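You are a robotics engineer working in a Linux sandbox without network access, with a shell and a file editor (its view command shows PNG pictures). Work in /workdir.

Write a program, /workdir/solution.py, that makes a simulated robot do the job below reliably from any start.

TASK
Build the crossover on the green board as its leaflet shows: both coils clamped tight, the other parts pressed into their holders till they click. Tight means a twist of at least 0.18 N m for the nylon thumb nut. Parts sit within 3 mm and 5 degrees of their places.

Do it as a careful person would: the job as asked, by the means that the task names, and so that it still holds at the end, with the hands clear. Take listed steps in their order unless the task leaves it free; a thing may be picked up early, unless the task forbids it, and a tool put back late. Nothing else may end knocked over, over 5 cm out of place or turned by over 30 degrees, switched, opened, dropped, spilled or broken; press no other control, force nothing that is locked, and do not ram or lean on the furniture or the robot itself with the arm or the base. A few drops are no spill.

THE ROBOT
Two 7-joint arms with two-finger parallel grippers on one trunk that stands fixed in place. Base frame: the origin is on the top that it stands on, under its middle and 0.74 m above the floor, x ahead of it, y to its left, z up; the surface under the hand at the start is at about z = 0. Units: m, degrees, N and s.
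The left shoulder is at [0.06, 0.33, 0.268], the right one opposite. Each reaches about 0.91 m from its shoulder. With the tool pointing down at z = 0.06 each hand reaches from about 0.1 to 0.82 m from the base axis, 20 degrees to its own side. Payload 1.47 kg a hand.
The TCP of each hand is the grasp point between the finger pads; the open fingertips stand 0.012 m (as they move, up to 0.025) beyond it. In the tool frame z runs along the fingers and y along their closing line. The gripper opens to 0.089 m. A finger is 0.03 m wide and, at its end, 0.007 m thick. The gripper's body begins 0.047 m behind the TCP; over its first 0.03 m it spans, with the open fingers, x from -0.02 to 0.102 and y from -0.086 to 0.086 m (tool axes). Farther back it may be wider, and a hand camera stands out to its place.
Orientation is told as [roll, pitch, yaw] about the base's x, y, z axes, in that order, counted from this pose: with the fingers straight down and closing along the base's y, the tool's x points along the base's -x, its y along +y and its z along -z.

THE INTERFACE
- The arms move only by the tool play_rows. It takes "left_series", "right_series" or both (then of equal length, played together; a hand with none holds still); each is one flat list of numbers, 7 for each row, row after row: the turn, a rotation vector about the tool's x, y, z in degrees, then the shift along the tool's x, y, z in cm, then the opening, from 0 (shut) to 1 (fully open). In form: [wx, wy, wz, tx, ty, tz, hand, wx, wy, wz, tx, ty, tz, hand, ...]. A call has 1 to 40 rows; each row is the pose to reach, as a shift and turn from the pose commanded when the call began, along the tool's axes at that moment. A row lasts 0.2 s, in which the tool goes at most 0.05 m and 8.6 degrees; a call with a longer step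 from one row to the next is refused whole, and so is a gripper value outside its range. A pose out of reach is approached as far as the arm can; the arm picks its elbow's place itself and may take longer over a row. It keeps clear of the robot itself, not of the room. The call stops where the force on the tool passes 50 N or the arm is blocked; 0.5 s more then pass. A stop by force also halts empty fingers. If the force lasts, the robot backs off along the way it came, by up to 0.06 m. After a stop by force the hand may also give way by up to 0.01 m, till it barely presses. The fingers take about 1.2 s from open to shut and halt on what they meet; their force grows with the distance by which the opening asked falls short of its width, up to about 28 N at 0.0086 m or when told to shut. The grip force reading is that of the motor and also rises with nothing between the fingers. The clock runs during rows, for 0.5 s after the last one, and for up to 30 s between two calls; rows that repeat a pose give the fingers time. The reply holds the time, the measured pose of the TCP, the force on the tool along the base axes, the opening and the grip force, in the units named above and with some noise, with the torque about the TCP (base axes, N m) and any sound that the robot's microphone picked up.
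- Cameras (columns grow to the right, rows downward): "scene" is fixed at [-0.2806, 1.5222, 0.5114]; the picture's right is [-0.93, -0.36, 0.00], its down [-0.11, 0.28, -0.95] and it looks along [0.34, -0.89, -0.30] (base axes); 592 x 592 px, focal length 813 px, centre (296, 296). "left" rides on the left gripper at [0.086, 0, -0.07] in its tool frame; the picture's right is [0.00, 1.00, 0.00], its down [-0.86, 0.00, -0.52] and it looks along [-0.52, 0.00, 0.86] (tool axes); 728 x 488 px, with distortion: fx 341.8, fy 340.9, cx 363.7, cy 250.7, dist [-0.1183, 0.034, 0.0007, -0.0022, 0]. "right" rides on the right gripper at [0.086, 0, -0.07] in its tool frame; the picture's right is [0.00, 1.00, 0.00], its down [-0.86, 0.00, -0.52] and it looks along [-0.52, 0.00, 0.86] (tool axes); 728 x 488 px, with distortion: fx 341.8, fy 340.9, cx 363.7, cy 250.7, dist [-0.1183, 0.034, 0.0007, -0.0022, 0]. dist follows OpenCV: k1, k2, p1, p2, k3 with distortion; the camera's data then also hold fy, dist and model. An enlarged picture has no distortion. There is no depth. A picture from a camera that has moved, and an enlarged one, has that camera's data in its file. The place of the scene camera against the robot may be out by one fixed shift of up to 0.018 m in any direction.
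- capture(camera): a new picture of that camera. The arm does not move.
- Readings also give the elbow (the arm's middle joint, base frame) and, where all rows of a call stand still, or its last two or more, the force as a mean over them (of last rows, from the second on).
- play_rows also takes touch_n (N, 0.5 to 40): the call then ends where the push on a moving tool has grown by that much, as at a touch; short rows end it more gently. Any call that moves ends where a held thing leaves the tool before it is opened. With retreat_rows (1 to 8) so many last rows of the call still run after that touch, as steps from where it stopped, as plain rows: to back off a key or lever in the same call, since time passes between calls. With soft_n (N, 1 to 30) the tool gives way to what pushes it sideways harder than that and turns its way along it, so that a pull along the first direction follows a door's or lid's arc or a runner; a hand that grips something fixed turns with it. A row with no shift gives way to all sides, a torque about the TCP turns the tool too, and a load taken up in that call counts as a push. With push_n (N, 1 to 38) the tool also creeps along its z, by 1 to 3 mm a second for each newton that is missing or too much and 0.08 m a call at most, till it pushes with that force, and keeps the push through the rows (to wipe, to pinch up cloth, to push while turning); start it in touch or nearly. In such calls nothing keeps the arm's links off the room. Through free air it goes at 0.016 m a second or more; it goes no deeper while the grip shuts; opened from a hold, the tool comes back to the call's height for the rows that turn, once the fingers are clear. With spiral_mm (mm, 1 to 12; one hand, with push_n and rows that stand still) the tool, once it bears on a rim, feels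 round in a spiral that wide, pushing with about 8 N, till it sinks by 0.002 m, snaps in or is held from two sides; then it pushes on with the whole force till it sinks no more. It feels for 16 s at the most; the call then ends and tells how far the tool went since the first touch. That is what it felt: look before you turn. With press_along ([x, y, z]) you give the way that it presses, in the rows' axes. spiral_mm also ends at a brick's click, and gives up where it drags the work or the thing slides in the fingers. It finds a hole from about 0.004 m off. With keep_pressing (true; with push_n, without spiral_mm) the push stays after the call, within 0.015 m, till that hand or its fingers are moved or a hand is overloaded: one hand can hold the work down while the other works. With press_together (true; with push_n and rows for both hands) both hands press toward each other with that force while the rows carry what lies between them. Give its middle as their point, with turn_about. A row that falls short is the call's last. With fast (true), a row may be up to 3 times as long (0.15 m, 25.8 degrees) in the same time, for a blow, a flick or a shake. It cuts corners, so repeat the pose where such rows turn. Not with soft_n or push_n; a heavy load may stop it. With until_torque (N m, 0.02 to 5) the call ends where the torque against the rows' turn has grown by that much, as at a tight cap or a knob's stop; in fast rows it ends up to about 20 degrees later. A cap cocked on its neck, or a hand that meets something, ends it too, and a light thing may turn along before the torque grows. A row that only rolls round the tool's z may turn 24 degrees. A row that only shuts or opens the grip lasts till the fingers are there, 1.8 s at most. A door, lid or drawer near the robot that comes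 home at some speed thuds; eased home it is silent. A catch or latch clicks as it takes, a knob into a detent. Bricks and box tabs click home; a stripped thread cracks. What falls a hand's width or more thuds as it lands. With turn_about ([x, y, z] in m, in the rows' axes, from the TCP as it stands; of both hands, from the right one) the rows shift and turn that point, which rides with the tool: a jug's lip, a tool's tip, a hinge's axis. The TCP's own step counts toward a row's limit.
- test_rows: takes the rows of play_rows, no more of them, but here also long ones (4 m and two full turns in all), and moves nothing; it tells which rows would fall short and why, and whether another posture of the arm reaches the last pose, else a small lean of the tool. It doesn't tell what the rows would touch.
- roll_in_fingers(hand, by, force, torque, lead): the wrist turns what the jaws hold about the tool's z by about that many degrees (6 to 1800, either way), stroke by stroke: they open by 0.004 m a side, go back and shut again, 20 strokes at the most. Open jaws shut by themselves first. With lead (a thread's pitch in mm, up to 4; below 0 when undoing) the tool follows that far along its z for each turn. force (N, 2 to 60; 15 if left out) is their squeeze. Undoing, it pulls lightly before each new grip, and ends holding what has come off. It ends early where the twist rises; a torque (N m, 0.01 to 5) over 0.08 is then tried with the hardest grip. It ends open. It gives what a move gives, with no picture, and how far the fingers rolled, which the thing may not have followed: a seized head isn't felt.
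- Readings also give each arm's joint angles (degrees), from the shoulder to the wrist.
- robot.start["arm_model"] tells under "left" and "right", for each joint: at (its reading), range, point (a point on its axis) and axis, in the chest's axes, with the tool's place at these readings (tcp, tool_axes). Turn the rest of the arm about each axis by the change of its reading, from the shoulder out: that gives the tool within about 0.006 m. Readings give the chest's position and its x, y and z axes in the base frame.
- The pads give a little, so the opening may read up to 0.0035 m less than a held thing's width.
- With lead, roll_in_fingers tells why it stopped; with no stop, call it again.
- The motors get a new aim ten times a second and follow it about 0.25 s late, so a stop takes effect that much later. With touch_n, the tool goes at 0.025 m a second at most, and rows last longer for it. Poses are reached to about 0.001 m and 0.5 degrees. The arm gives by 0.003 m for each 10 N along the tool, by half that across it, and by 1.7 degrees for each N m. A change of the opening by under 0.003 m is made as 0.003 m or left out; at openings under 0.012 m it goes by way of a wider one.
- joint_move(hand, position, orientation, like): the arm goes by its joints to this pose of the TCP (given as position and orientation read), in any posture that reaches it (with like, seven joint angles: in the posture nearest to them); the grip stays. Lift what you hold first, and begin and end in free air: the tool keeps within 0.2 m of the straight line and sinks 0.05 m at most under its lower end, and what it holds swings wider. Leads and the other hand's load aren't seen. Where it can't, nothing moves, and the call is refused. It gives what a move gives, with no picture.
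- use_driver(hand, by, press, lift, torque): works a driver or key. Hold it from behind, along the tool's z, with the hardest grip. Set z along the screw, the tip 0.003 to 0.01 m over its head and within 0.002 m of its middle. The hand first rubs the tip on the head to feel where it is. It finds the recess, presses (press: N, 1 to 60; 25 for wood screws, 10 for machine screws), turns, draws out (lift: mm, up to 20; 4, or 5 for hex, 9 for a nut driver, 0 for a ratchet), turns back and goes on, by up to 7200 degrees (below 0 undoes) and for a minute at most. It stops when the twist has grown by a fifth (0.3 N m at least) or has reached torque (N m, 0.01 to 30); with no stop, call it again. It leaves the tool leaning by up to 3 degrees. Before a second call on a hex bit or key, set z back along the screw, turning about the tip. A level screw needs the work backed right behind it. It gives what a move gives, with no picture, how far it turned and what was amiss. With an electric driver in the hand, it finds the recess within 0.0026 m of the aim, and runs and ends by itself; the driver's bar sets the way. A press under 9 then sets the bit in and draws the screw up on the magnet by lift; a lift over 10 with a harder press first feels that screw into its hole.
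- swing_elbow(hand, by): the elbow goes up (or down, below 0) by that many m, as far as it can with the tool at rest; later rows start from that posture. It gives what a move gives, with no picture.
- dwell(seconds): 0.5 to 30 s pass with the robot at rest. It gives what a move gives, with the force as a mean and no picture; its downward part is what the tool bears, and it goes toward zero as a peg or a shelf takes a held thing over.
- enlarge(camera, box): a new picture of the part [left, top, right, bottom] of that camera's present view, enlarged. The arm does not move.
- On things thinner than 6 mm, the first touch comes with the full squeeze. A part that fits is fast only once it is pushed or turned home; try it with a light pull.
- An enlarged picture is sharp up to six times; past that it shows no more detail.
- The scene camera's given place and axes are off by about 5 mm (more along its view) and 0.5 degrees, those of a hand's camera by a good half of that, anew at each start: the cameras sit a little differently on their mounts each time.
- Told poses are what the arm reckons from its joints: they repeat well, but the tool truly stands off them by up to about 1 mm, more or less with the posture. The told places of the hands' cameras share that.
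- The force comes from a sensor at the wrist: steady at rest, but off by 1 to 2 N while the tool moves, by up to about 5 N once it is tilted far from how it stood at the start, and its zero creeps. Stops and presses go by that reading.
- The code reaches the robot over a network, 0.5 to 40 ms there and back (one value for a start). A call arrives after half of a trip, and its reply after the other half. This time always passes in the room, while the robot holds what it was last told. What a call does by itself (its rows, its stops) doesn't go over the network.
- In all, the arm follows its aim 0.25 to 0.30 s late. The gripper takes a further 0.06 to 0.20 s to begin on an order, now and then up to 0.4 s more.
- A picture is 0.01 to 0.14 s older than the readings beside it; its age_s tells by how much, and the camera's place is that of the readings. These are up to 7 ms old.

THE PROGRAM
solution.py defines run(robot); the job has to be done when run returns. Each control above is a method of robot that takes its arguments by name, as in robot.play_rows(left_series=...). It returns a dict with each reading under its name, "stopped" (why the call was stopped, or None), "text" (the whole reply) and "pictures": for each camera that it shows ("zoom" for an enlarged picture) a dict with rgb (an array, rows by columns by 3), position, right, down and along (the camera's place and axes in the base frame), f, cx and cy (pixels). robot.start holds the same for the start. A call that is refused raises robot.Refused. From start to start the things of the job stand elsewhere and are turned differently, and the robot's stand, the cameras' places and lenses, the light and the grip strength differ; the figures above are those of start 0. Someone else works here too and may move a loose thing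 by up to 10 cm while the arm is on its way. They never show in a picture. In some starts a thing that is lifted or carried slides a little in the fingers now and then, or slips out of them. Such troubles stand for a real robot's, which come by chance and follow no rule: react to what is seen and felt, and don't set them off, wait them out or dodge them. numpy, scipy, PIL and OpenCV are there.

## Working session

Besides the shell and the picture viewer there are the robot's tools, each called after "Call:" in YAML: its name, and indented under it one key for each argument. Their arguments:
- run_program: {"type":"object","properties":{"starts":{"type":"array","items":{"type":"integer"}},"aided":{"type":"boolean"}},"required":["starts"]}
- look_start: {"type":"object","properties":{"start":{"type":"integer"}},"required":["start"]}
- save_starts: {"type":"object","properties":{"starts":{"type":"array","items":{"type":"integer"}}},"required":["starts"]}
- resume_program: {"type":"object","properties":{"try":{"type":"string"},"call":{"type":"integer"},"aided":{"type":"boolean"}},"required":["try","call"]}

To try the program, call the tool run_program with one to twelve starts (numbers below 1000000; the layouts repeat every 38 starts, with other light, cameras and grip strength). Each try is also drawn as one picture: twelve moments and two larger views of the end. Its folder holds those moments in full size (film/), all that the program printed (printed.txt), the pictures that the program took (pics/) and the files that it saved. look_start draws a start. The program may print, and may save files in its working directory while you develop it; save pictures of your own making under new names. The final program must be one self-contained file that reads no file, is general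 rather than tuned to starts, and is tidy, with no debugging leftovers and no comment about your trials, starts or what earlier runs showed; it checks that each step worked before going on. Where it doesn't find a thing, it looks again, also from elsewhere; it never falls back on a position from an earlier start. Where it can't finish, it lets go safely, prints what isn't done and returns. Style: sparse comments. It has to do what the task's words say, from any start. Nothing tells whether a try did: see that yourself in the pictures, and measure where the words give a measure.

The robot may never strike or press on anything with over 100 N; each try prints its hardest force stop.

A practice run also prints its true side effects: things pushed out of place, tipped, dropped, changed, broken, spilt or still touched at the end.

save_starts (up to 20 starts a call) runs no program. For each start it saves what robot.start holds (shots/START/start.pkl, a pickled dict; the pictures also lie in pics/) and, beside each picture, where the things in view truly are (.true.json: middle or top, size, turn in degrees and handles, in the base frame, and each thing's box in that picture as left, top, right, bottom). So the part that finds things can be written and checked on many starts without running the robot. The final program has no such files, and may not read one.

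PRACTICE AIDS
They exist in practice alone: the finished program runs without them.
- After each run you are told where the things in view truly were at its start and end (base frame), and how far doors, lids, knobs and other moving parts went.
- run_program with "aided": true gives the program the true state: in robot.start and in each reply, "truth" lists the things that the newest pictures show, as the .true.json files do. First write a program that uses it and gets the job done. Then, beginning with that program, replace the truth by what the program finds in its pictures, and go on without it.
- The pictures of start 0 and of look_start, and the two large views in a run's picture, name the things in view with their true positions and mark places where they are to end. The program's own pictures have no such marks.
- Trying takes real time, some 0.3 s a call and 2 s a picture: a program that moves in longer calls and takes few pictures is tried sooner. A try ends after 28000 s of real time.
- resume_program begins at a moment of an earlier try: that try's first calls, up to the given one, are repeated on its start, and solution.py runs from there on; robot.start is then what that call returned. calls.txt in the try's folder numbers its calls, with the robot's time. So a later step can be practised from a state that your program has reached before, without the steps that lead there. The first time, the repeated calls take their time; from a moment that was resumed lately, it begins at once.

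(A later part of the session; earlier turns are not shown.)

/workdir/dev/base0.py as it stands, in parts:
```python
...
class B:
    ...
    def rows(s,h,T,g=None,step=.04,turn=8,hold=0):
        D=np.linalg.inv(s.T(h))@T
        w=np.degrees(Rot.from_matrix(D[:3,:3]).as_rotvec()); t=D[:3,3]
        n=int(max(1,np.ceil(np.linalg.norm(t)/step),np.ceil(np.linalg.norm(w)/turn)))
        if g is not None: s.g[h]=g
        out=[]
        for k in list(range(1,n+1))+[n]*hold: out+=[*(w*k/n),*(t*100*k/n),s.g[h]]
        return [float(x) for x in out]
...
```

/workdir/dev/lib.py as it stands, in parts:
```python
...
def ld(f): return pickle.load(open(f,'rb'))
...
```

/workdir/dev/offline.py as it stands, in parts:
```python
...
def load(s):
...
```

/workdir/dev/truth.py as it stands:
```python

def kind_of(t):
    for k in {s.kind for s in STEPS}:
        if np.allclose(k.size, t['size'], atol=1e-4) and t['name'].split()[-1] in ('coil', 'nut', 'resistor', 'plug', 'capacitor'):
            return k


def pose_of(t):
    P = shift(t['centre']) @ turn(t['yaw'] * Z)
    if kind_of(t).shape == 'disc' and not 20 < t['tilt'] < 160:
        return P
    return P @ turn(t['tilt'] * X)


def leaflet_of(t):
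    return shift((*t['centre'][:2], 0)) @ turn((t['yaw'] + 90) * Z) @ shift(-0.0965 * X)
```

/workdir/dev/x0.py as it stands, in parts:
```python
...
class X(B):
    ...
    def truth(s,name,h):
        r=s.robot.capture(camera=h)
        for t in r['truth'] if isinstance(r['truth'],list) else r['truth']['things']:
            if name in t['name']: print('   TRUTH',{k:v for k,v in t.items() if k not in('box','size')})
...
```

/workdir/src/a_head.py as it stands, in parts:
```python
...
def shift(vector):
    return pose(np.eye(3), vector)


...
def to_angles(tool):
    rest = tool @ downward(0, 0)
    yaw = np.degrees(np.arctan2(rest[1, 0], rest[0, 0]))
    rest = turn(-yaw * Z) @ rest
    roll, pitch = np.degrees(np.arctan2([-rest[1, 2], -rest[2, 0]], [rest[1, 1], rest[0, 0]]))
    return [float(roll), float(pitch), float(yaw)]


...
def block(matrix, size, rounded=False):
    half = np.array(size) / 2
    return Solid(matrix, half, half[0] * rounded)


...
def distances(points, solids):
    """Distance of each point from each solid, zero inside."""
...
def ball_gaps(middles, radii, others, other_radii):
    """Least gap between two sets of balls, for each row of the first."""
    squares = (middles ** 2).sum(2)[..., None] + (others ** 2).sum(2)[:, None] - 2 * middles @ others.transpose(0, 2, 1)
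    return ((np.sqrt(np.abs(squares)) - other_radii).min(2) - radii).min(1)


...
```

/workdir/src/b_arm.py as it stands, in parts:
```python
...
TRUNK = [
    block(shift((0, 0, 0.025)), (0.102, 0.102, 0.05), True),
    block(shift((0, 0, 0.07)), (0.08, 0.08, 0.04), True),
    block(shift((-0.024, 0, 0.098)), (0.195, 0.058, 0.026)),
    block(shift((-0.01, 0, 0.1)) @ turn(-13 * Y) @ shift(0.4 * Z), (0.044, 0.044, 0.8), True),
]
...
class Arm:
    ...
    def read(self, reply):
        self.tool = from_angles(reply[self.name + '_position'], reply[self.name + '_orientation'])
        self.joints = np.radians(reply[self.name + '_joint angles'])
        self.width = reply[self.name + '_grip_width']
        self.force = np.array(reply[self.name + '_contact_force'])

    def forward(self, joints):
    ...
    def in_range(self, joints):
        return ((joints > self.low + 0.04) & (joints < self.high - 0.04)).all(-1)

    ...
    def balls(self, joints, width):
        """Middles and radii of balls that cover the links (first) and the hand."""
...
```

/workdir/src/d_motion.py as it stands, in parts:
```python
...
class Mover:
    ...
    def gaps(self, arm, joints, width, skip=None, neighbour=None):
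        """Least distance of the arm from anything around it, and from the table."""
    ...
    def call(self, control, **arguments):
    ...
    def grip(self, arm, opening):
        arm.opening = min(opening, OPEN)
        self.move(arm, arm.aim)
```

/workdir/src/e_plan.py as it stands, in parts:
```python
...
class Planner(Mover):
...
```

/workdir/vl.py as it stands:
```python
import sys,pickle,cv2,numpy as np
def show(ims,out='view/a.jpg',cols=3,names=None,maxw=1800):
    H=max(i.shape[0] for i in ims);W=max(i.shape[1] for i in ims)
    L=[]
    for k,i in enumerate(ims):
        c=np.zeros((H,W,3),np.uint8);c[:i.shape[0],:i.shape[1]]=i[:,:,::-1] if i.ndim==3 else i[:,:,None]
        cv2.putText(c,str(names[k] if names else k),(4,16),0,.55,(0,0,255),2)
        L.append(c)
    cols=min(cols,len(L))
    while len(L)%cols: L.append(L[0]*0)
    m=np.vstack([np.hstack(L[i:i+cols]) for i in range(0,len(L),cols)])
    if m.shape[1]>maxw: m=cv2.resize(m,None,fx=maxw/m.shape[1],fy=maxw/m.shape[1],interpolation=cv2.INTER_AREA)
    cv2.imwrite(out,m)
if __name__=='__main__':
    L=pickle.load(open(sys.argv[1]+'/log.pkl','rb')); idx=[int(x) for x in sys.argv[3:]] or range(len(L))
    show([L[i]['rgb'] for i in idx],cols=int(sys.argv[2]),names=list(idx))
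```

View /workdir/runs/014_start1/film.png

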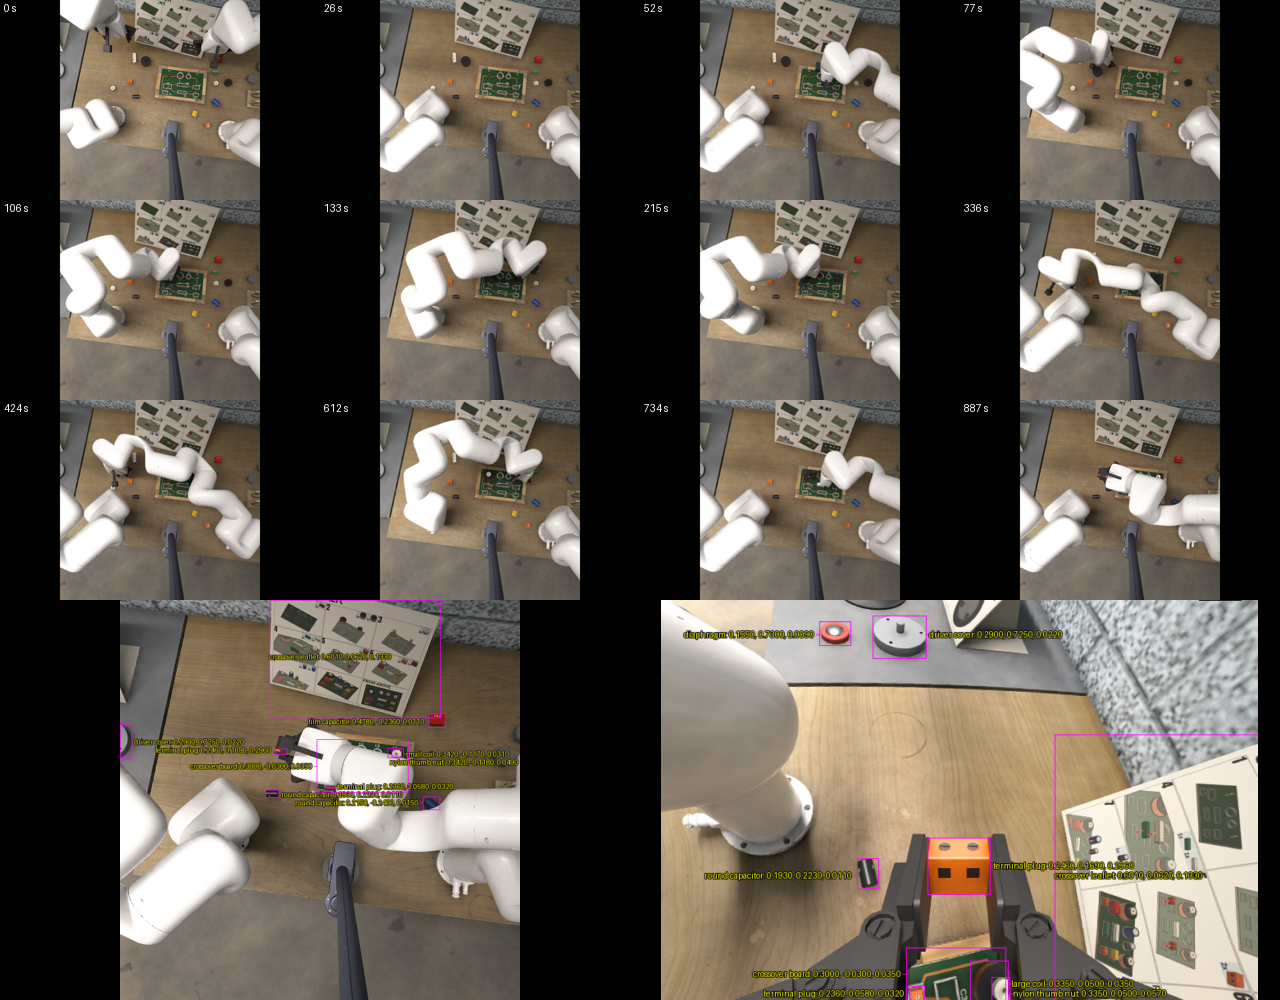

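```bash
cd /workdir && cat > lg.sh <<'E'
#!/bin/bash
# lg.sh run from to
grep -v "   pic " runs/$1/log.txt | sed 's/: the force on the tool changed.*/ T/;s/  */ /g' | awk -v a=$2 -v b=${3:-99999} '{if($1+0>0)t=$1} t>=a && t<=b' | cut -c1-${W:-200}
E
chmod +x lg.sh; ./lg.sh 014_start1 775; ./lg.sh 014_start1 70 100
```

```text
 775.4 joint r [248.3 -38. 140.5] F [ 0.3 0. -0.1] w12.0 g28 [56, -16, 1, 149, 0, 47, -33] 
 inhand green resistor [ 0. -0.4 2.5] tilt 0 exp 0 SLID
 776.4 play_ r [248.7 -38.1 75.6] F [ 0. -0.5 0. ] w12.0 g28 
 779.1 play_ r {'touch_n': 4} [248.5 -37.2 59.3] F [ 0.1 -0.2 0.9] w12.0 g28 stopped in row 11 (right hand) T
 780.9 play_ r {'push_n': 10} [248.6 -37.1 59.1] F [-0.7 -1.8 9.4] w12.0 g28 
 782.6 play_ r {'push_n': 20} [248.4 -37.7 57.7] F [-5. -8.2 21.4] w12.0 g28 heard: snap
 784.6 play_ r [248.2 -38.1 57.7] F [ 0.1 0.1 -0.1] w19.9 g0 
 785.8 play_ r [247.7 -38.1 135.2] F [ 0.2 0. -0.2] w19.9 g0 
 789.0 joint r [ 239.7 -540.3 400.5] F [ 0.4 -0.1 -0.1] w19.9 g0 [-50, -36, 0, 121, 0, 96, -60] 
 791.9 joint l [281. 255.4 113. ] F [ 0. -0.3 -0.3] w59.9 g0 [19, -41, 0, 172, 0, 50, -79] 
 794.1 play_ l [279.8 255.2 111.9] F [ 0.1 -0.3 -0.3] w40.0 g0 
 794.9 play_ l [279.9 255.2 111.9] F [ 0.2 -0.2 -0.2] w40.0 g0 
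 799.1 play_ l {'touch_n': 5} [280. 254.9 26.8] F [ 0. -0.2 -0.2] w40.0 g0 
 800.5 play_ l [280. 254.9 26.8] F [ 0.1 -0.2 0. ] w26.0 g28 
 801.6 play_ l [279.5 255.2 111.2] F [ 0. -0.5 -0.3] w26.0 g28 
 805.7 joint l [293.9 13.4 193.1] F [ 0.6 -0.3 -0.4] w26.0 g28 [16, 23, 1, 127, 65, 104, 27] 
 806.9 play_ r [ 240.4 -540. 400.1] F [0.3 0. 0. ] w28.0 g0 
 810.8 joint r [279.8 0.6 276.3] F [0.2 0.1 0.3] w28.0 g0 [56, -16, 0, 125, 0, 71, 101] 
 inhand plug [2.1 0.1 0.9] tilt 0 exp 0 
 811.6 play_ r [279. -0.7 276. ] F [0.3 0.1 0. ] w28.0 g0 
 814.0 play_ r {'touch_n': 4} [279.3 -0.7 236.1] F [ 0.4 -0.1 0. ] w28.0 g0 
 815.1 play_ r [279.3 -0.8 236.1] F [-0.2 -0.6 0.6] w14.0 g28 
 816.3 play_ l [293.7 13.7 192.8] F [ 0. -0.1 -0.5] w40.0 g0 
 817.3 play_ l [336.7 56.8 193. ] F [ 0. -0.1 -0.4] w40.0 g0 
 820.1 joint l [239.4 540.8 399.7] F [-0.2 -0.3 -0.1] w40.0 g0 [-50, -36, 0, 121, 0, 96, -60] 
 823.3 joint r [235.6 58.7 145.3] F [ 0. 0.1 -0.1] w14.0 g28 [65, -2, 0, 134, 0, 48, -24] 
 inhand plug [-0.6 0.4 0.2] tilt 0 exp 0 
 824.4 play_ r [236.4 58.2 78.8] F [0.5 0. 0. ] w14.0 g28 
 827.0 play_ r {'touch_n': 4} [236.5 58.3 61.7] F [0.2 0.1 0.2] w14.0 g28 stopped in row 11 (right hand) T
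 828.8 play_ r {'push_n': 10} [236.5 59.1 61.8] F [-0.4 -2.6 10.1] w14.0 g28 
 830.6 play_ r {'push_n': 20} [236.4 58.6 60.5] F [-3.5 -8.4 18.8] w14.0 g28 heard: snap
 832.4 play_ r [236.2 58.2 60.5] F [ 0.3 0.2 -0.2] w22.1 g0 
 833.5 play_ r [235.6 58. 137.1] F [ 0.3 0.1 -0.5] w22.1 g0 
 836.4 joint r [179.7 137.1 208. ] F [ 0.1 0. -1.2] w22.1 g0 [76, -11, -3, 143, 49, 22, -46] 
 839.4 joint r [ 80.5 -203.3 111.6] F [0.1 0.1 0.3] w22.1 g0 [110, -30, -19, 164, 167, -45, -97] 
 840.6 play_ r [ 81. -202.9 111.8] F [ 0.2 0.1 -0.3] w36.1 g0 
 841.5 play_ r [ 81. -202.9 111.8] F [ 0.1 0. -0.1] w36.1 g0 
 844.8 play_ r {'touch_n': 5} [ 81. -202.7 48.5] F [ 0.2 0.1 -0.2] w36.1 g0 right hand out of reach, approached as far as the arm can: row 14 (row 14: the arm would meet the robot's body; short by 0.0
 846.0 play_ r [ 81.1 -202.8 133.5] F [ 0.2 0.2 -0.2] w36.1 g0 
 848.5 joint r [ 101.8 -144. 134. ] F [ 0.3 0. -0.2] w36.1 g0 [124, -37, -26, 162, 150, -45, -117] 
 849.9 joint r [ 81.2 -203.8 111.3] F [ 0.1 0.1 -0.3] w36.1 g0 [148, -46, -41, 168, 145, -55, -151] 
 851.2 play_ r [ 81. -202.7 112.1] F [ 0.2 0.2 -0.1] w40.0 g0 
 852.1 play_ r [ 81. -202.7 112.1] F [ 0.2 0.1 -0.2] w40.0 g0 
 856.0 play_ r {'touch_n': 5} [ 81.4 -202.8 27. ] F [ 0.1 -0.1 -0.1] w40.0 g0 
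 857.4 play_ r [ 81.4 -202.8 27. ] F [ 0.1 -0.1 -0.2] w26.0 g28 
 858.5 play_ r [ 81.1 -203.1 112.1] F [ 0. 0. -0.2] w26.0 g25 
 inhand plug [ 0.2 -0.1 0.1] tilt 90 exp 90 
 inhand plug [ 0.2 -0.1 0.1] tilt 90 exp 90 
 inhand plug [ 0.2 -0.1 0.1] tilt 90 exp 90 
 inhand plug [ 0.2 -0.1 0.1] tilt 90 exp 90 
 865.4 joint r [240.7 154. 306.8] F [0.2 0.6 0.1] w26.0 g28 [115, -14, -29, 135, 92, -18, -104] 
 inhand plug [ 0.1 -0.3 -0.8] tilt 37 exp 37 
 inhand plug [ 0.1 -0.3 -0.8] tilt 37 exp 37 
 inhand plug [ 0.1 -0.3 -0.8] tilt 37 exp 37 
 inhand plug [ 0.1 -0.3 -0.8] tilt 37 exp 37 
 inhand plug [ 0.1 -0.3 -0.8] tilt 37 exp 37 
 inhand plug [ 0.1 -0.3 -0.8] tilt 37 exp 37 
 inhand plug [ 0.1 -0.3 -0.8] tilt 37 exp 37 
 inhand plug [ 0.1 -0.3 -0.8] tilt 37 exp 37 
 inhand plug [ 0.1 -0.3 -0.8] tilt 37 exp 37 
 inhand plug [ 0.1 -0.3 -0.8] tilt 37 exp 37 
 inhand plug [ 0.1 -0.3 -0.8] tilt 37 exp 37 
 inhand plug [ 0.1 -0.3 -0.8] tilt 37 exp 37 
 inhand plug [ 0.1 -0.3 -0.8] tilt 37 exp 37 
 inhand plug [ 0.1 -0.3 -0.8] tilt 37 exp 37 
 inhand plug [ 0.1 -0.3 -0.8] tilt 37 exp 37 
 inhand plug [ 0.1 -0.3 -0.8] tilt 37 exp 37 
 inhand plug [ 0.1 -0.3 -0.8] tilt 37 exp 37 
 inhand plug [ 0.1 -0.3 -0.8] tilt 37 exp 37 
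 70.6 joint l [412.2 196.8 111.3] F [-0.1 0.1 -0.1] w88.8 g0 [24, -7, -4, 146, -1, 41, 164] 
 71.8 play_ l [412.2 196.4 111.2] F [-0.1 0.2 -0.2] w72.0 g0 
 72.7 play_ l [412.2 196.4 111.2] F [-0.2 0.1 -0.4] w72.0 g0 
 76.8 play_ l {'touch_n': 5} [412. 196.2 26.9] F [-0.2 0. 0.1] w72.0 g0 
 78.6 play_ l [411.9 196.2 26.6] F [-0.1 0. 0. ] w0.0 g22 
 80.5 play_ l [411.9 196.2 26.5] F [-0.3 0. 0. ] w71.7 g0 
 81.7 play_ l [411.2 196.6 112.2] F [0.1 0.1 0.1] w71.7 g0 
 83.2 joint l [412. 196.7 111.4] F [-0.1 0.2 -0.2] w71.7 g0 [24, -7, -3, 146, 0, 41, 164] 
 84.0 play_ l [412. 196.7 111.4] F [-0.1 0.2 -0.2] w71.7 g0 
 MOVED [412. 196. 14.] {'name': 'large coil', 'centre': [0.343, 0.236, 0.014], 'size': [0.058, 0.058, 0.028], 'yaw': 62.0, 'tilt': 0, 'foot_top_z': [0.0, 0.028]}
 86.3 joint l [342.9 235.3 111.6] F [ 0.1 0.1 -0.2] w71.7 g0 [18, -23, 1, 160, 1, 43, 160] 
 87.1 play_ l [343. 235.4 111.6] F [ 0.3 0.1 -0.2] w71.7 g0 
 88.0 play_ l [343. 235.4 111.6] F [0.2 0.2 0.1] w71.7 g0 
 92.1 play_ l {'touch_n': 5} [343.4 235.6 26.2] F [0. 0.1 0. ] w71.7 g0 
 94.0 play_ l [343.4 235.7 26.6] F [0.3 0.3 0. ] w57.1 g27 
 95.2 play_ l [342.5 235.9 110.9] F [ 0.2 0. -3.1] w57.1 g28 
 98.0 joint l [335.1 51. 131.5] F [ 0.1 0.1 -2.9] w57.1 g28 [45, -7, 0, 142, 0, 45, 135] 
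 inhand large coil [-0.5 -0.1 0.3] tilt 0 exp 0 
 99.7 play_ l [334.8 49. 96.2] F [ 0.2 0. -3.2] w57.1 g28 
```

```bash
cd /workdir && tail -45 runs/014_start1/calls.txt | head -16 && cat > probe.sh <<'E'
#!/bin/bash
# probe.sh file : builds solution.py = sources + probe file (defines run)
cat src/a_head.py src/b_arm.py src/d_motion.py src/e_plan.py dev/truth.py dev/log.py > solution.py
python3 - <<F >> solution.py
import pickle
s=pickle.load(open('/workdir/${2:-runs/014_start1}/start.pkl','rb'))
print('MODEL=',{k:s[k] for k in ('arm_model','chest position')})
F
cat $1 >> solution.py
E
chmod +x probe.sh; cat > dev/p1.py <<'E'
def run(robot):
    robot.start.update(MODEL); c=Planner(robot); c.floor=0; a=c.arms[1]; q0=a.joints.copy(); T0=a.tool
    print(np.degrees(q0))
    def go(q,tag):
        T=a.forward(q[None])[0][0]
        t=robot.dwell(seconds=.5)['t']
        try:
            r=c.call('joint_move',hand=a.name,position=T[:3,3].tolist(),orientation=to_angles(T),like=np.degrees(q).tolist())
            print(tag,'ok',np.degrees(a.joints-q).round(),'%.1f'%(r['t']-t)); return True
        except Trouble as e: print(tag,'REF',str(e)[24:60]); return False
    for f in (1,.8,.6,.4,.2,.1):
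        if go(q0+f*(a.rest-q0),'f%.1f'%f): go(q0,' back'); break
    for j in range(7):
        q=q0.copy(); q[j]+=np.clip(a.rest[j]-q0[j],-.8,.8)
        if go(q,'j%d'%j): go(q0,' back')
    r=robot.test_rows(right_series=[0,0,0,0,0,-5,.3, 0,0,0,0,0,-60,.3]); print({k:v for k,v in r.items() if k!='pictures'})
E
./probe.sh dev/p1.py
```

```text
317 827.0 s play_rows
318 828.8 s play_rows
319 830.6 s play_rows
320 832.4 s play_rows
321 833.5 s play_rows
322 836.4 s joint_move
323 839.4 s joint_move
324 840.6 s play_rows
325 840.6 s capture
326 840.7 s enlarge
327 841.5 s play_rows
328 844.8 s play_rows
329 846.0 s play_rows
330 848.5 s joint_move
331 849.9 s joint_move
332 851.2 s play_rows
```

```bash
cd /workdir && grep -n "865.4" runs/014_start1/calls.txt; tail -3 runs/014_start1/calls.txt
```

```text
343:343 865.4 s joint_move
359 883.5 s capture
360 884.6 s capture
361 885.7 s capture
```

Call:
resume_program:
  try: "014_start1"
  call: 343
  aided: true

```text
start 1: the program ran to its end; ended at 898 s after 37 calls; force stops 0; side effects: xo in is still touched; picture: runs/015_start1/film.png
truly, at the start (base frame, m): large coil middle [0.412, 0.196, 0.014], turned 63.0 degrees; small coil middle [0.344, -0.303, 0.01], turned 62.0 degrees; nylon thumb nut middle [0.331, -0.232, 0.008], turned 147.0 degrees; nylon thumb nut middle [0.226, 0.364, 0.008], turned -178.0 degrees; ceramic resistor middle [0.429, 0.269, 0.007], turned -169.0 degrees; ceramic resistor middle [0.4, -0.224, 0.006], turned 98.0 degrees; terminal plug middle [0.081, -0.203, 0.007], turned -161.0 degrees; terminal plug middle [0.282, 0.272, 0.007], turned 172.0 degrees; film capacitor middle [0.478, -0.236, 0.011], turned 93.0 degrees; film capacitor middle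 [0.137, -0.124, 0.008], turned -15.0 degrees; round capacitor middle [0.215, -0.24, 0.015], turned -35.0 degrees; round capacitor middle [0.193, 0.223, 0.011], turned 7.0 degrees; crossover board middle [0.3, -0.03, 0.035], turned -90.0 degrees; crossover leaflet middle [0.601, 0.062, 0.133], turned -98.0 degrees; felt pad middle [0.385, -0.44, 0.01], turned 90.0 degrees
truly, at the end (base frame, m): large coil middle [0.335, 0.05, 0.035], turned 10.0 degrees; small coil middle [0.341, -0.118, 0.031], turned 30.0 degrees; nylon thumb nut middle [0.335, 0.05, 0.057], turned 128.0 degrees; nylon thumb nut middle [0.342, -0.118, 0.049], turned 96.0 degrees; ceramic resistor middle [0.292, -0.038, 0.031], turned 90.0 degrees; ceramic resistor middle [0.248, -0.038, 0.03], turned 90.0 degrees; terminal plug middle [0.249, 0.168, 0.289], turned 169.0 degrees; terminal plug middle [0.236, 0.058, 0.032], turned 90.0 degrees; film capacitor middle [0.478, -0.236, 0.011], turned 93.0 degrees; round capacitor middle [0.215, -0.24, 0.015], turned -35.0 degrees; round capacitor middle [0.193, 0.223, 0.011], turned 7.0 degrees; crossover board middle [0.3, -0.03, 0.035], turned -90.0 degrees; crossover leaflet middle [0.601, 0.062, 0.133], turned -98.0 degrees; driver cover middle [0.29, 0.725, 0.022], turned -90.0 degrees; diaphragm middle [0.155, 0.73, 0.009], turned 90.0 degrees
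oint 6, 7 at its end (1 is at the shoulder); short by 0.057 m and 0.0 degrees; another posture of the arm reaches the last pose)', 'right hand would fall short': 'row 2 (row 2: joint 6, 7 at its end (1 is at the shoulder); short by 0.057 m and 0.0 degrees; another posture of the arm reaches the last pose)', 'truth': [{'name': 'large coil', 'centre': [0.335, 0.05, 0.035], 'size': [0.058, 0.058, 0.028], 'yaw': 10.0, 'tilt': 0, 'foot_top_z': [0.021, 0.049]}, {'name': 'small coil', 'centre': [0.341, -0.118, 0.031], 'size': [0.044, 0.044, 0.02], 'yaw': 30.0, 'tilt': 0, 'foot_top_z': [0.021, 0.041]}, {'name': 'nylon thumb nut', 'centre': [0.335, 0.05, 0.057], 'size': [0.026, 0.026, 0.016], 'yaw': 128.0, 'tilt': 0, 'foot_top_z': [0.049, 0.065]}, {'name': 'nylon thumb nut', 'centre': [0.342, -0.118, 0.049], 'size': [0.026, 0.026, 0.016], 'yaw': 96.0, 'tilt': 0, 'foot_top_z': [0.041, 0.057]}, {'name': 'ceramic resistor', 'centre': [0.292, -0.038, 0.031], 'size': [0.06, 0.014, 0.019], 'yaw': 90.0, 'tilt': 0, 'foot_top_z': [0.021, 0.04]}, {'name': 'ceramic resistor', 'centre': [0.248, -0.038, 0.03], 'size': [0.046, 0.012, 0.018], 'yaw': 90.0, 'tilt': 0, 'foot_top_z': [0.021, 0.039]}, {'name': 'terminal plug', 'centre': [0.249, 0.168, 0.289], 'size': [0.026, 0.014, 0.022], 'yaw': 169.0, 'tilt': 38, 'foot_top_z': [0.273, 0.305]}, {'name': 'terminal plug', 'centre': [0.236, 0.058, 0.032], 'size': [0.026, 0.014, 0.022], 'yaw': 90.0, 'tilt': 0, 'foot_top_z': [0.021, 0.043]}, {'name': 'film capacitor', 'centre': [0.478, -0.236, 0.011], 'size': [0.042, 0.022, 0.032], 'yaw': 93.0, 'tilt': 90, 'foot_top_z': [0.0, 0.022]}, {'name': 'film capacitor', 'centre': [0.137, -0.124, 0.008], 'size': [0.032, 0.016, 0.026], 'yaw': -15.0, 'tilt': 90, 'foot_top_z': [0.0, 0.016]}, {'name': 'round capacitor',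 'centre': [0.215, -0.24, 0.015], 'size': [0.03, 0.03, 0.046], 'yaw': -35.0, 'tilt': 90, 'foot_top_z': [0.0, 0.03]}, {'name': 'round capacitor', 'centre': [0.193, 0.223, 0.011], 'size': [0.022, 0.022, 0.036], 'yaw': 7.0, 'tilt': 90, 'foot_top_z': [0.0, 0.022]}, {'name': 'crossover board', 'centre': [0.3, -0.03, 0.035], 'size': [0.25, 0.16, 0.046], 'yaw': -90.0, 'tilt': 0, 'foot_top_z': [0.012, 0.058]}, {'name': 'crossover leaflet', 'centre': [0.601, 0.062, 0.133], 'size': [0.42, 0.193, 0.265], 'yaw': -98.0, 'tilt': 0, 'foot_top_z': [0.0, 0.265]}, {'name': 'driver cover', 'centre': [0.29, 0.725, 0.022], 'size': [0.112, 0.112, 0.044], 'yaw': -90.0, 'tilt': 0, 'foot_top_z': [0.0, 0.044]}]}
```

```bash
cd /workdir && cut -c1-200 runs/015_start1/printed.txt
```

```text
[ 116.5  -14.4  -30.   135.8   90.3  -18.8 -102.7]
f1.0 REF it found no way there; nothing moved
f0.8 REF it found no way there; nothing moved
f0.6 REF it found no way there; nothing moved
f0.4 REF it found no way there; nothing moved
f0.2 ok [-1.  0.  1.  0. -1.  1.  1.] 1.4
 back ok [ 0. -0. -0.  0. -0.  0.  1.] 1.5
j0 ok [-2.  1.  2. -1.  4.  1. -4.] 2.5
 back ok [-0. -0.  0.  0. -1. -0.  1.] 2.5
j1 ok [-3.  1.  2. -1.  3.  2. -3.] 1.3
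 back ok [-0. -0. -0. -0.  1.  0. -1.] 1.1
j2 REF it found no way there; nothing moved
j3 ok [ 0. -0. -1. -0. -0.  0.  0.] 1.0
 back ok [ 0. -0. -0. -0.  1.  0. -1.] 1.1
j4 ok [ 4. -0. -3. -1.  4. -1. -5.] 1.8
 back ok [ 0. -0. -0. -0.  0. -0. -0.] 1.6
j5 REF it found no way there; nothing moved
j6 ok [-3.  0.  3.  0. -0.  1.  0.] 2.4
 back ok [-0.  0.  0. -0.  0.  0. -0.] 1.6
{'stopped': None, 'text': 'right hand would fall short: row 2 (row 2: joint 6, 7 at its end (1 is at the shoulder); short by 0.057 m and 0.0 degrees; another posture of the arm reaches the last pose)'
```

```bash
cd /workdir && cat > /tmp/o.py <<'E'
exec(open('/workdir/dev/lib.py').read())
st=ld('/workdir/runs/014_start1/start.pkl');A=[Arm(n,st) for n in('left','right')];a=A[1]
q0=np.radians([116.5,-14.4,-30,135.8,90.3,-18.8,-102.7])
def rep(q1,tag):
    path=q0+np.linspace(0,1,11)[:,None]*(q1-q0)
    m,r=a.balls(path,.026);d=distances(m,TRUNK).min(2)-r
    o,orr=A[0].balls(A[0].rest[None],.04)
    print(tag,'trunk',(d.min(1)*1000).round(),d.argmin(1)[d.min(1).argmin()],'other',(ball_gaps(m,r,o,orr)*1000).round().min(),'ped',((distances(m,A[0].pedestal).min(2)-r).min()*1000).round(),a.forward(path[-1:])[0][0][:3,3])
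for f in(1,.4,.2):rep(q0+f*(a.rest-q0),f)
for j in range(7):
    q=q0.copy(); q[j]+=np.clip(a.rest[j]-q0[j],-.8,.8);rep(q,'j%d'%j)
print(a.axes[0],A[0].axes[0])
E
python3 /tmp/o.py
```

```text
1 trunk [107. 187. 243. 231. 222. 216. 214. 216. 209. 174. 144.] 10 other 116.0 ped 184.0 [ 0.24 -0.54  0.4 ]
0.4 trunk [107. 140. 171. 202. 232. 243. 238. 233. 229. 225. 222.] 10 other 116.0 ped 184.0 [ 0.487 -0.028  0.432]
0.2 trunk [107. 123. 140. 155. 171. 187. 202. 217. 232. 245. 243.] 10 other 116.0 ped 184.0 [0.389 0.105 0.386]
j0 trunk [107. 132. 157. 181. 205. 228. 247. 243. 240. 237. 234.] 10 other 116.0 ped 184.0 [ 0.532 -0.123  0.308]
j1 trunk [107. 113. 119. 126. 133. 140. 147. 155. 163. 171. 180.] 10 other 116.0 ped 184.0 [0.259 0.117 0.437]
j2 trunk [107.  90.  73.  56.  40.  24.   8.  -5. -16. -21. -21.] 10 other -23.0 ped 106.0 [-0.022  0.175  0.343]
j3 trunk [107. 110. 113. 116. 119. 123. 126. 129. 132. 136. 139.] 10 other 116.0 ped 184.0 [0.26  0.197 0.446]
j4 trunk [107. 107. 107. 107. 107. 107. 107. 107. 107. 107. 107.] 10 other 70.0 ped 184.0 [0.21  0.214 0.404]
j5 trunk [107. 107. 107. 107. 107. 107. 107. 107. 107. 107. 107.] 10 other 6.0 ped 70.0 [0.045 0.201 0.308]
j6 trunk [107. 107. 107. 107. 107. 107. 107. 107. 107. 107. 107.] 10 other 115.0 ped 182.0 [0.241 0.153 0.308]
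[0. 0. 1.] [ 0.  0. -1.]
```

```bash
cd /workdir && cat > dev/p1.py <<'E'
def run(robot):
    robot.start.update(MODEL); c=Planner(robot); c.floor=0; a=c.arms[1]; q0=a.joints.copy(); T0=a.tool
    def go(q,tag):
        T=a.forward(q[None])[0][0]
        try:
            r=c.call('joint_move',hand=a.name,position=T[:3,3].tolist(),orientation=to_angles(T),like=np.degrees(q).tolist())
            print(tag,'ok',np.degrees(a.joints).round(),np.degrees(a.joints-q).round(),T[:3,3]*1000,np.round(to_angles(T))); return True
        except Trouble as e: print(tag,'REF',np.degrees(q).round(),T[:3,3]*1000,np.round(to_angles(T))); return False
    for f in (.1,.2,.25,.3,.35,.4,.5,.6,.8,1): go(q0+f*(a.rest-q0),'f%.2f'%f)
    for f in (0,.2,.4,.2,.6,.2,1,.4,0): go(q0+f*(a.rest-q0),'g%.2f'%f)
    c.grip(a,.05)
    for f in (0,.4,0,1,0): go(q0+f*(a.rest-q0),'e%.2f'%f)
E
./probe.sh dev/p1.py
```

```text
(no output)
```

Call:
resume_program:
  try: "014_start1"
  call: 343

```text
start 1: the program ran to its end; ended at 908 s after 25 calls; force stops 0; side effects: none; picture: runs/016_start1/film.png
truly, at the start (base frame, m): large coil middle [0.412, 0.196, 0.014], turned 63.0 degrees; small coil middle [0.344, -0.303, 0.01], turned 62.0 degrees; nylon thumb nut middle [0.331, -0.232, 0.008], turned 147.0 degrees; nylon thumb nut middle [0.226, 0.364, 0.008], turned -178.0 degrees; ceramic resistor middle [0.429, 0.269, 0.007], turned -169.0 degrees; ceramic resistor middle [0.4, -0.224, 0.006], turned 98.0 degrees; terminal plug middle [0.081, -0.203, 0.007], turned -161.0 degrees; terminal plug middle [0.282, 0.272, 0.007], turned 172.0 degrees; film capacitor middle [0.478, -0.236, 0.011], turned 93.0 degrees; film capacitor middle [0.137, -0.124, 0.008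], turned -15.0 degrees; round capacitor middle [0.215, -0.24, 0.015], turned -35.0 degrees; round capacitor middle [0.193, 0.223, 0.011], turned 7.0 degrees; crossover board middle [0.3, -0.03, 0.035], turned -90.0 degrees; crossover leaflet middle [0.601, 0.062, 0.133], turned -98.0 degrees; felt pad middle [0.385, -0.44, 0.01], turned 90.0 degrees
truly, at the end (base frame, m): large coil middle [0.335, 0.05, 0.035], turned 10.0 degrees; small coil middle [0.341, -0.118, 0.031], turned 30.0 degrees; nylon thumb nut middle [0.335, 0.05, 0.057], turned 128.0 degrees; nylon thumb nut middle [0.342, -0.118, 0.049], turned 96.0 degrees; terminal plug middle [0.425, 0.154, 0.007], turned 170.0 degrees; terminal plug middle [0.236, 0.058, 0.032], turned 90.0 degrees; film capacitor middle [0.478, -0.236, 0.011], turned 93.0 degrees; round capacitor middle [0.215, -0.24, 0.015], turned -35.0 degrees; round capacitor middle [0.193, 0.223, 0.011], turned 7.0 degrees; crossover board middle [0.3, -0.03, 0.035], turned -90.0 degrees; crossover leaflet middle [0.601, 0.062, 0.133], turned -98.0 degrees; driver cover middle [0.29, 0.725, 0.022], turned -90.0 degrees; diaphragm middle [0.155, 0.73, 0.009], turned 90.0 degrees
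 -86.]
f0.25 ok [ 76. -20. -24. 132.  67.  10. -91.] [ 1. -0. -1.  0. -1. -0.  1.] [419.1  78.5 401.3] [ 23.  62. -87.]
f0.30 ok [ 66. -21. -20. 131.  63.  16. -90.] [-1.  0.  1. -0.  0.  0. -0.] [445.9  47.1 414.4] [ 24.  62. -87.]
f0.35 ok [ 58. -22. -19. 130.  60.  21. -88.] [-1.  0.  1. -0.  1. -0. -1.] [468.5  11.5 424.6] [ 24.  61. -89.]
f0.40 ok [ 51. -23. -18. 130.  54.  27. -85.] [ 0. -0. -0.  0. -0. -0.  0.] [486.7 -27.9 431.7] [ 23.  59. -91.]
f0.50 ok [ 34. -25. -15. 128.  45.  39. -81.] [ 0.  0.  0. -0. -0.  0.  0.] [ 508.6 -115.8  437. ] [ 20.  54. -98.]
f0.60 ok [ 17. -28. -12. 126.  36.  50. -76.] [ 0.  0. -0. -0. -1.  0.  0.] [ 508.7 -213.   431.8] [  16.   46. -108.]
f0.80 ok [-16. -32.  -6. 124.  18.  73. -68.] [-0. -0.  0.  0. -0. -0.  0.] [ 428.9 -411.1  407.6] [   6.   25. -135.]
f1.00 ok [-50. -37.   0. 121.   0.  96. -60.] [-0. -0.  0.  0.  0.  0. -0.] [ 240. -540.  400.] [  -0.    0. -170.]
g0.00 REF [ 116.  -14.  -30.  136.   90.  -19. -103.] [240.8 153.1 307.8] [ 23.  53. -83.]
g0.20 ok [ 80. -18. -22. 132.  72.   5. -94.] [-3.  1.  2. -0.  0.  1.  1.] [388.5 105.1 385.6] [ 22.  62. -86.]
g0.40 ok [ 50. -23. -18. 130.  54.  27. -85.] [ 0.  0. -0. -0.  0. -0.  0.] [486.7 -27.9 431.7] [ 23.  59. -91.]
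g0.20 ok [ 82. -19. -23. 132.  73.   5. -95.] [-1.  0.  1. -0.  1.  0. -1.] [388.5 105.1 385.6] [ 22.  62. -86.]
g0.60 ok [ 18. -28. -13. 127.  36.  50. -77.] [ 1.  0. -1. -0. -0.  0. -0.] [ 508.7 -213.   431.8] [  16.   46. -108.]
g0.20 ok [ 81. -18. -22. 133.  72.   5. -93.] [-2.  0.  2. -0. -1.  1.  1.] [388.5 105.1 385.6] [ 22.  62. -86.]
g1.00 ok [-50. -37.   0. 121.   0.  96. -60.] [-1. -0.  0.  0.  0. -0. -0.] [ 240. -540.  400.] [  -0.    0. -170.]
g0.40 ok [ 50. -23. -18. 130.  54.  27. -85.] [ 0.  0. -0. -0. -0. -0.  0.] [486.7 -27.9 431.7] [ 23.  59. -91.]
g0.00 REF [ 116.  -14.  -30.  136.   90.  -19. -103.] [240.8 153.1 307.8] [ 23.  53. -83.]
e0.00 ok [ 117.  -15.  -30.  136.   89.  -19. -101.] [ 0. -0. -0.  1. -2.  0.  1.] [240.8 153.1 307.8] [ 23.  53. -83.]
e0.40 ok [ 51. -23. -19. 130.  54.  27. -86.] [ 1. -0. -1.  0. -0. -0. -0.] [486.7 -27.9 431.7] [ 23.  59. -91.]
e0.00 ok [ 116.  -14.  -30.  136.   91.  -19. -103.] [ 0.  0.  0. -0.  1. -0. -1.] [240.8 153.1 307.8] [ 23.  53. -83.]
e1.00 ok [-50. -36.   0. 121.   0.  96. -59.] [-0.  0.  0. -0.  0.  0.  0.] [ 240. -540.  400.] [  -0.    0. -170.]
e0.00 ok [ 117.  -14.  -31.  136.   90.  -19. -102.] [ 1.  0. -1.  0. -1. -0.  1.] [240.8 153.1 307.8] [ 23.  53. -83.]
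```

```bash
cd /workdir && cat > dev/p1.py <<'E'
def run(robot):
    robot.start.update(MODEL); c=Planner(robot); c.floor=0.3; a=c.arms[1]; rng=np.random.default_rng(1); out=[]
    c.scenery=[block(shift((.85,0,.5)),(.3,3,1))]
    o=c.arms[0]; nb=o.balls(o.joints[None],.089)
    def go(q):
        T=a.forward(q[None])[0][0]; q0=a.joints.copy(); ok=True
        try: r=c.call('joint_move',hand=a.name,position=T[:3,3].tolist(),orientation=to_angles(T),like=np.degrees(q).tolist())
        except Trouble as e: ok=False
        out.append((q0,q,a.joints.copy(),ok,a.width))
    c.floor=.22
    while len(out)<260 and a.width>.02:
        q=a.joints+rng.normal(0,1,7)*rng.choice([.3,.6,1])*np.array([.6,.4,.5,.4,1.2,1,1])
        if not a.in_range(q) or abs(q[2])>1 or q[3]<.9: continue
        path=a.joints+np.linspace(0,1,20)[:,None]*(q-a.joints); T=a.forward(path)[0]
        if T[-1,2,2]>.1: continue
        P=T[:,:3,3]; L=P[0]+np.linspace(0,1,20)[:,None]*(P[-1]-P[0])
        if np.linalg.norm(P-L,axis=1).max()>.15 or P[:,2].min()<L[:,2].min()-.03: continue
        g,h=c.gaps(a,path,a.width,None,nb)
        if g[3:].min()<.06 or h.min()<0: continue
        go(q)
    pickle.dump(out,open('probe.pkl','wb'))
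E
./probe.sh dev/p1.py
```

```text
(no output)
```

Call:
resume_program:
  try: "014_start1"
  call: 343

```text
start 1: the program ran to its end; ended at 1029 s after 112 calls; force stops 0; side effects: none; picture: runs/017_start1/film.png
truly, at the start (base frame, m): large coil middle [0.412, 0.196, 0.014], turned 63.0 degrees; small coil middle [0.344, -0.303, 0.01], turned 62.0 degrees; nylon thumb nut middle [0.331, -0.232, 0.008], turned 147.0 degrees; nylon thumb nut middle [0.226, 0.364, 0.008], turned -178.0 degrees; ceramic resistor middle [0.429, 0.269, 0.007], turned -169.0 degrees; ceramic resistor middle [0.4, -0.224, 0.006], turned 98.0 degrees; terminal plug middle [0.081, -0.203, 0.007], turned -161.0 degrees; terminal plug middle [0.282, 0.272, 0.007], turned 172.0 degrees; film capacitor middle [0.478, -0.236, 0.011], turned 93.0 degrees; film capacitor middle [0.137, -0.124, 0.008], turned -15.0 degrees; round capacitor middle [0.215, -0.24, 0.015], turned -35.0 degrees; round capacitor middle [0.193, 0.223, 0.011], turned 7.0 degrees; crossover board middle [0.3, -0.03, 0.035], turned -90.0 degrees; crossover leaflet middle [0.601, 0.062, 0.133], turned -98.0 degrees; felt pad middle [0.385, -0.44, 0.01], turned 90.0 degrees
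truly, at the end (base frame, m): large coil middle [0.335, 0.05, 0.035], turned 10.0 degrees; small coil middle [0.341, -0.118, 0.031], turned 30.0 degrees; nylon thumb nut middle [0.335, 0.05, 0.057], turned 128.0 degrees; nylon thumb nut middle [0.342, -0.118, 0.049], turned 96.0 degrees; ceramic resistor middle [0.292, -0.038, 0.031], turned 90.0 degrees; ceramic resistor middle [0.248, -0.038, 0.03], turned 90.0 degrees; terminal plug middle [0.507, -0.309, 0.009], turned -159.0 degrees; terminal plug middle [0.236, 0.058, 0.032], turned 90.0 degrees; film capacitor middle [0.478, -0.236, 0.011], turned 93.0 degrees; film capacitor middle [0.137, -0.124, 0.008], turned -15.0 degrees; round capacitor middle [0.193, 0.223, 0.011], turned 7.0 degrees; window brace middle [0.291, -0.485, 0.047], turned -90.0 degrees; window brace middle [0.239, -0.485, 0.047], turned -90.0 degrees; brace rack middle [0.265, -0.485, 0.014], turned -90.0 degrees; crossover board middle [0.3, -0.03, 0.035], turned -90.0 degrees; driver cover middle [0.29, 0.725, 0.022], turned -90.0 degrees
```

```bash
cd /workdir && cat > /tmp/o.py <<'E'
exec(open('/workdir/dev/lib.py').read())
st=ld('/workdir/runs/014_start1/start.pkl');a=Arm('right',st)
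D=ld('/workdir/runs/017_start1/probe.pkl');rows=[]
ang=lambda u,v:np.degrees(np.arccos(np.clip((u*v).sum(-1),-1,1)))
for q0,q,q1,ok,w in D:
    T=a.forward(q0+np.linspace(0,1,41)[:,None]*((q1 if ok else q)-q0))[0];g=T[:,2,:3]
    tip=ang(g,g[0]);tilt=ang(g,-Z);both=(ang(g,g[0])+ang(g,g[-1]))
    rows.append((ok,tip.max()-tip[-1],tilt.max()-max(tilt[0],tilt[-1]),both.max()-tip[-1],tip[-1],np.degrees(abs(q1-q).max())*ok,np.degrees(abs(q0-q).max()),w*1000))
R=np.array(rows);print(R[:,0].mean(),R[-3:,7])
np.set_printoptions(precision=1)
print(R[R[:,0]==0][:,1:7]);print('ok');r=R[R[:,0]==1];print(r[np.argsort(-r[:,1])][:10,1:7]);print(r[np.argsort(-r[:,2])][:6,1:7])
E
python3 /tmp/o.py; tail -3 runs/017_start1/log.txt
```

```text
0.9642857142857143 [26. 26.  0.]
[[  0.    7.3   8.2  23.8   0.   56.7]
 [  0.    0.    0.5 107.6   0.   87. ]
 [  0.    0.    1.1  51.5   0.   60.2]
 [  0.    0.    1.4  66.2   0.   52.9]]
ok
[[ 0.   0.   0.1 18.6  6.2 32.5]
 [ 0.   0.   0.   7.6  4.3 12.3]
 [ 0.   0.   0.   5.2  1.3  8.7]
 [ 0.   0.   0.1 24.2  4.4 25. ]
 [ 0.   0.   5.5 61.3  3.  77. ]
 [ 0.   0.   0.  52.6  2.2 30.8]
 [ 0.   0.   0.  13.4  3.6 12.8]
 [ 0.   0.   0.   9.5  0.7 15.7]
 [ 0.   0.   0.3 46.3  0.5 36.7]
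 [ 0.   0.   0.1 62.2  0.2 49.5]]
[[  0.    0.8   0.   37.1   0.7  61.9]
 [  0.    0.5   0.2  11.6   1.3  22.4]
 [  0.    0.2   0.3 127.5   6.8 116.2]
 [  0.    0.    0.   34.3   6.4  20.5]
 [  0.    0.    5.5  61.3   3.   77. ]
 [  0.    0.    0.1  18.6   6.2  32.5]]
1026.8 joint r  [ 305.5 -273.2  389.8] F [0.6 0.1 0. ] w26.0 g28 [39, -24, 36, 162, 108, -85, 146] 
1027.8 joint r  [ 290.2 -187.4  389.9] F [ 0.5  0.1 -0.4] w26.0 g28 [48, -29, 40, 157, 111, -75, 145] 
1029.1 joint r  [ 316.6 -274.1  351. ] F [ 0.9  0.1 -0.4] w0.0 g23 [24, -36, 47, 162, 118, -64, 151] heard: thud | stopped (right hand): the held thing left the tool; the commanded pose is now the measured one
```

```bash
cd /workdir && cat >> /tmp/o.py <<'E'
for q0,q,q1,ok,w in D:
    if not ok:
        T=a.forward(q0+np.linspace(0,1,9)[:,None]*(q-q0))[0];print(np.degrees(q0),np.degrees(q),ang(T[:,2,:3],-Z),T[[0,-1],:3,3].ravel()*1000)
E
python3 /tmp/o.py | tail -4; python3 - <<'E'
s=open('/workdir/dev/p1.py').read()
s=s.replace("        if T[-1,2,2]>.1: continue\n","""        if T[-1,2,2]>.1: continue
        ang=lambda u,v:np.degrees(np.arccos(np.clip((u*v).sum(-1),-1,1))); gr=T[:,2,:3]; tilt=ang(gr,-Z); tip=ang(gr,gr[0])
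        ov=[tilt.max()-max(tilt[0],tilt[-1]),tip.max()-tip[-1],(tip+ang(gr,gr[-1])).max()-tip[-1]][len(out)%4%3]
        tries+=1
        if len(out)%4<3 and not 1<ov<25 and tries<3000: continue
""").replace("        go(q)\n","        go(q); tries=0\n").replace("out=[]","out=[]; tries=0").replace("<260","<140")
open('/workdir/dev/p1.py','w').write(s)
E
./probe.sh dev/p1.py
```

```text
[ 113.8  -11.2  -46.   126.2   88.6  -49.5 -106.1] [ 57.1  -5.4 -10.9 119.4  32.9  -6.4 -91.6] [66.7 71.2 74.7 77.2 78.4 78.4 77.1 74.7 71.2] [462.4 -12.7 392.7 532.7  77.6 476.9]
[  8.1 -27.4 -56.9  67.3  99.8 -67.7 -86.9] [-33.1 -15.5 -27.7  52.  136.9 -61.    0.1] [75.7 76.5 77.5 78.6 79.9 81.2 82.5 83.7 85. ] [ -93.5 -810.6  678.2    8.1 -717.4  784.4]
[  8.9  13.2  37.  123.3 103.6 -92.2 147.5] [ 19.7  19.6  23.6 129.   43.4 -76.2 115.5] [74.1 77.9 81.5 84.9 88.  90.6 92.8 94.3 95.3] [ 452.5 -290.3  349.2  591.2 -109.9  374.4]
[ 47.1 -10.7  24.9 149.1  78.4 -80.  168.7] [ 31.4 -42.9  11.1 160.5 118.8 -27.1 170.6] [94.2 87.8 81.4 75.2 69.3 64.1 59.9 57.2 56.2] [ 382.1 -118.3  433.4  393.3 -258.7  283.8]
```

Call:
resume_program:
  try: "014_start1"
  call: 343

```text
start 1: the program ran to its end; ended at 1114 s after 140 calls; force stops 0; side effects: xo in is still touched; picture: runs/018_start1/film.png
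truly, at the start (base frame, m): large coil middle [0.412, 0.196, 0.014], turned 63.0 degrees; small coil middle [0.344, -0.303, 0.01], turned 62.0 degrees; nylon thumb nut middle [0.331, -0.232, 0.008], turned 147.0 degrees; nylon thumb nut middle [0.226, 0.364, 0.008], turned -178.0 degrees; ceramic resistor middle [0.429, 0.269, 0.007], turned -169.0 degrees; ceramic resistor middle [0.4, -0.224, 0.006], turned 98.0 degrees; terminal plug middle [0.081, -0.203, 0.007], turned -161.0 degrees; terminal plug middle [0.282, 0.272, 0.007], turned 172.0 degrees; film capacitor middle [0.478, -0.236, 0.011], turned 93.0 degrees; film capacitor middle [0.137, -0.124, 0.008], turned -15.0 degrees; round capacitor middle [0.215, -0.24, 0.015], turned -35.0 degrees; round capacitor middle [0.193, 0.223, 0.011], turned 7.0 degrees; crossover board middle [0.3, -0.03, 0.035], turned -90.0 degrees; crossover leaflet middle [0.601, 0.062, 0.133], turned -98.0 degrees; felt pad middle [0.385, -0.44, 0.01], turned 90.0 degrees
truly, at the end (base frame, m): large coil middle [0.335, 0.05, 0.035], turned 10.0 degrees; small coil middle [0.341, -0.118, 0.031], turned 30.0 degrees; nylon thumb nut middle [0.335, 0.05, 0.057], turned 128.0 degrees; nylon thumb nut middle [0.342, -0.118, 0.049], turned 96.0 degrees; ceramic resistor middle [0.292, -0.038, 0.031], turned 90.0 degrees; ceramic resistor middle [0.248, -0.038, 0.03], turned 90.0 degrees; terminal plug middle [0.415, -1.043, 0.455], turned -35.0 degrees; terminal plug middle [0.236, 0.058, 0.032], turned 90.0 degrees; film capacitor middle [0.478, -0.236, 0.011], turned 93.0 degrees; film capacitor middle [0.137, -0.124, 0.008], turned -15.0 degrees; round capacitor middle [0.215, -0.24, 0.015], turned -35.0 degrees; round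 capacitor middle [0.193, 0.223, 0.011], turned 7.0 degrees; driver cover middle [0.29, 0.725, 0.022], turned -90.0 degrees; diaphragm middle [0.155, 0.73, 0.009], turned 90.0 degrees
```

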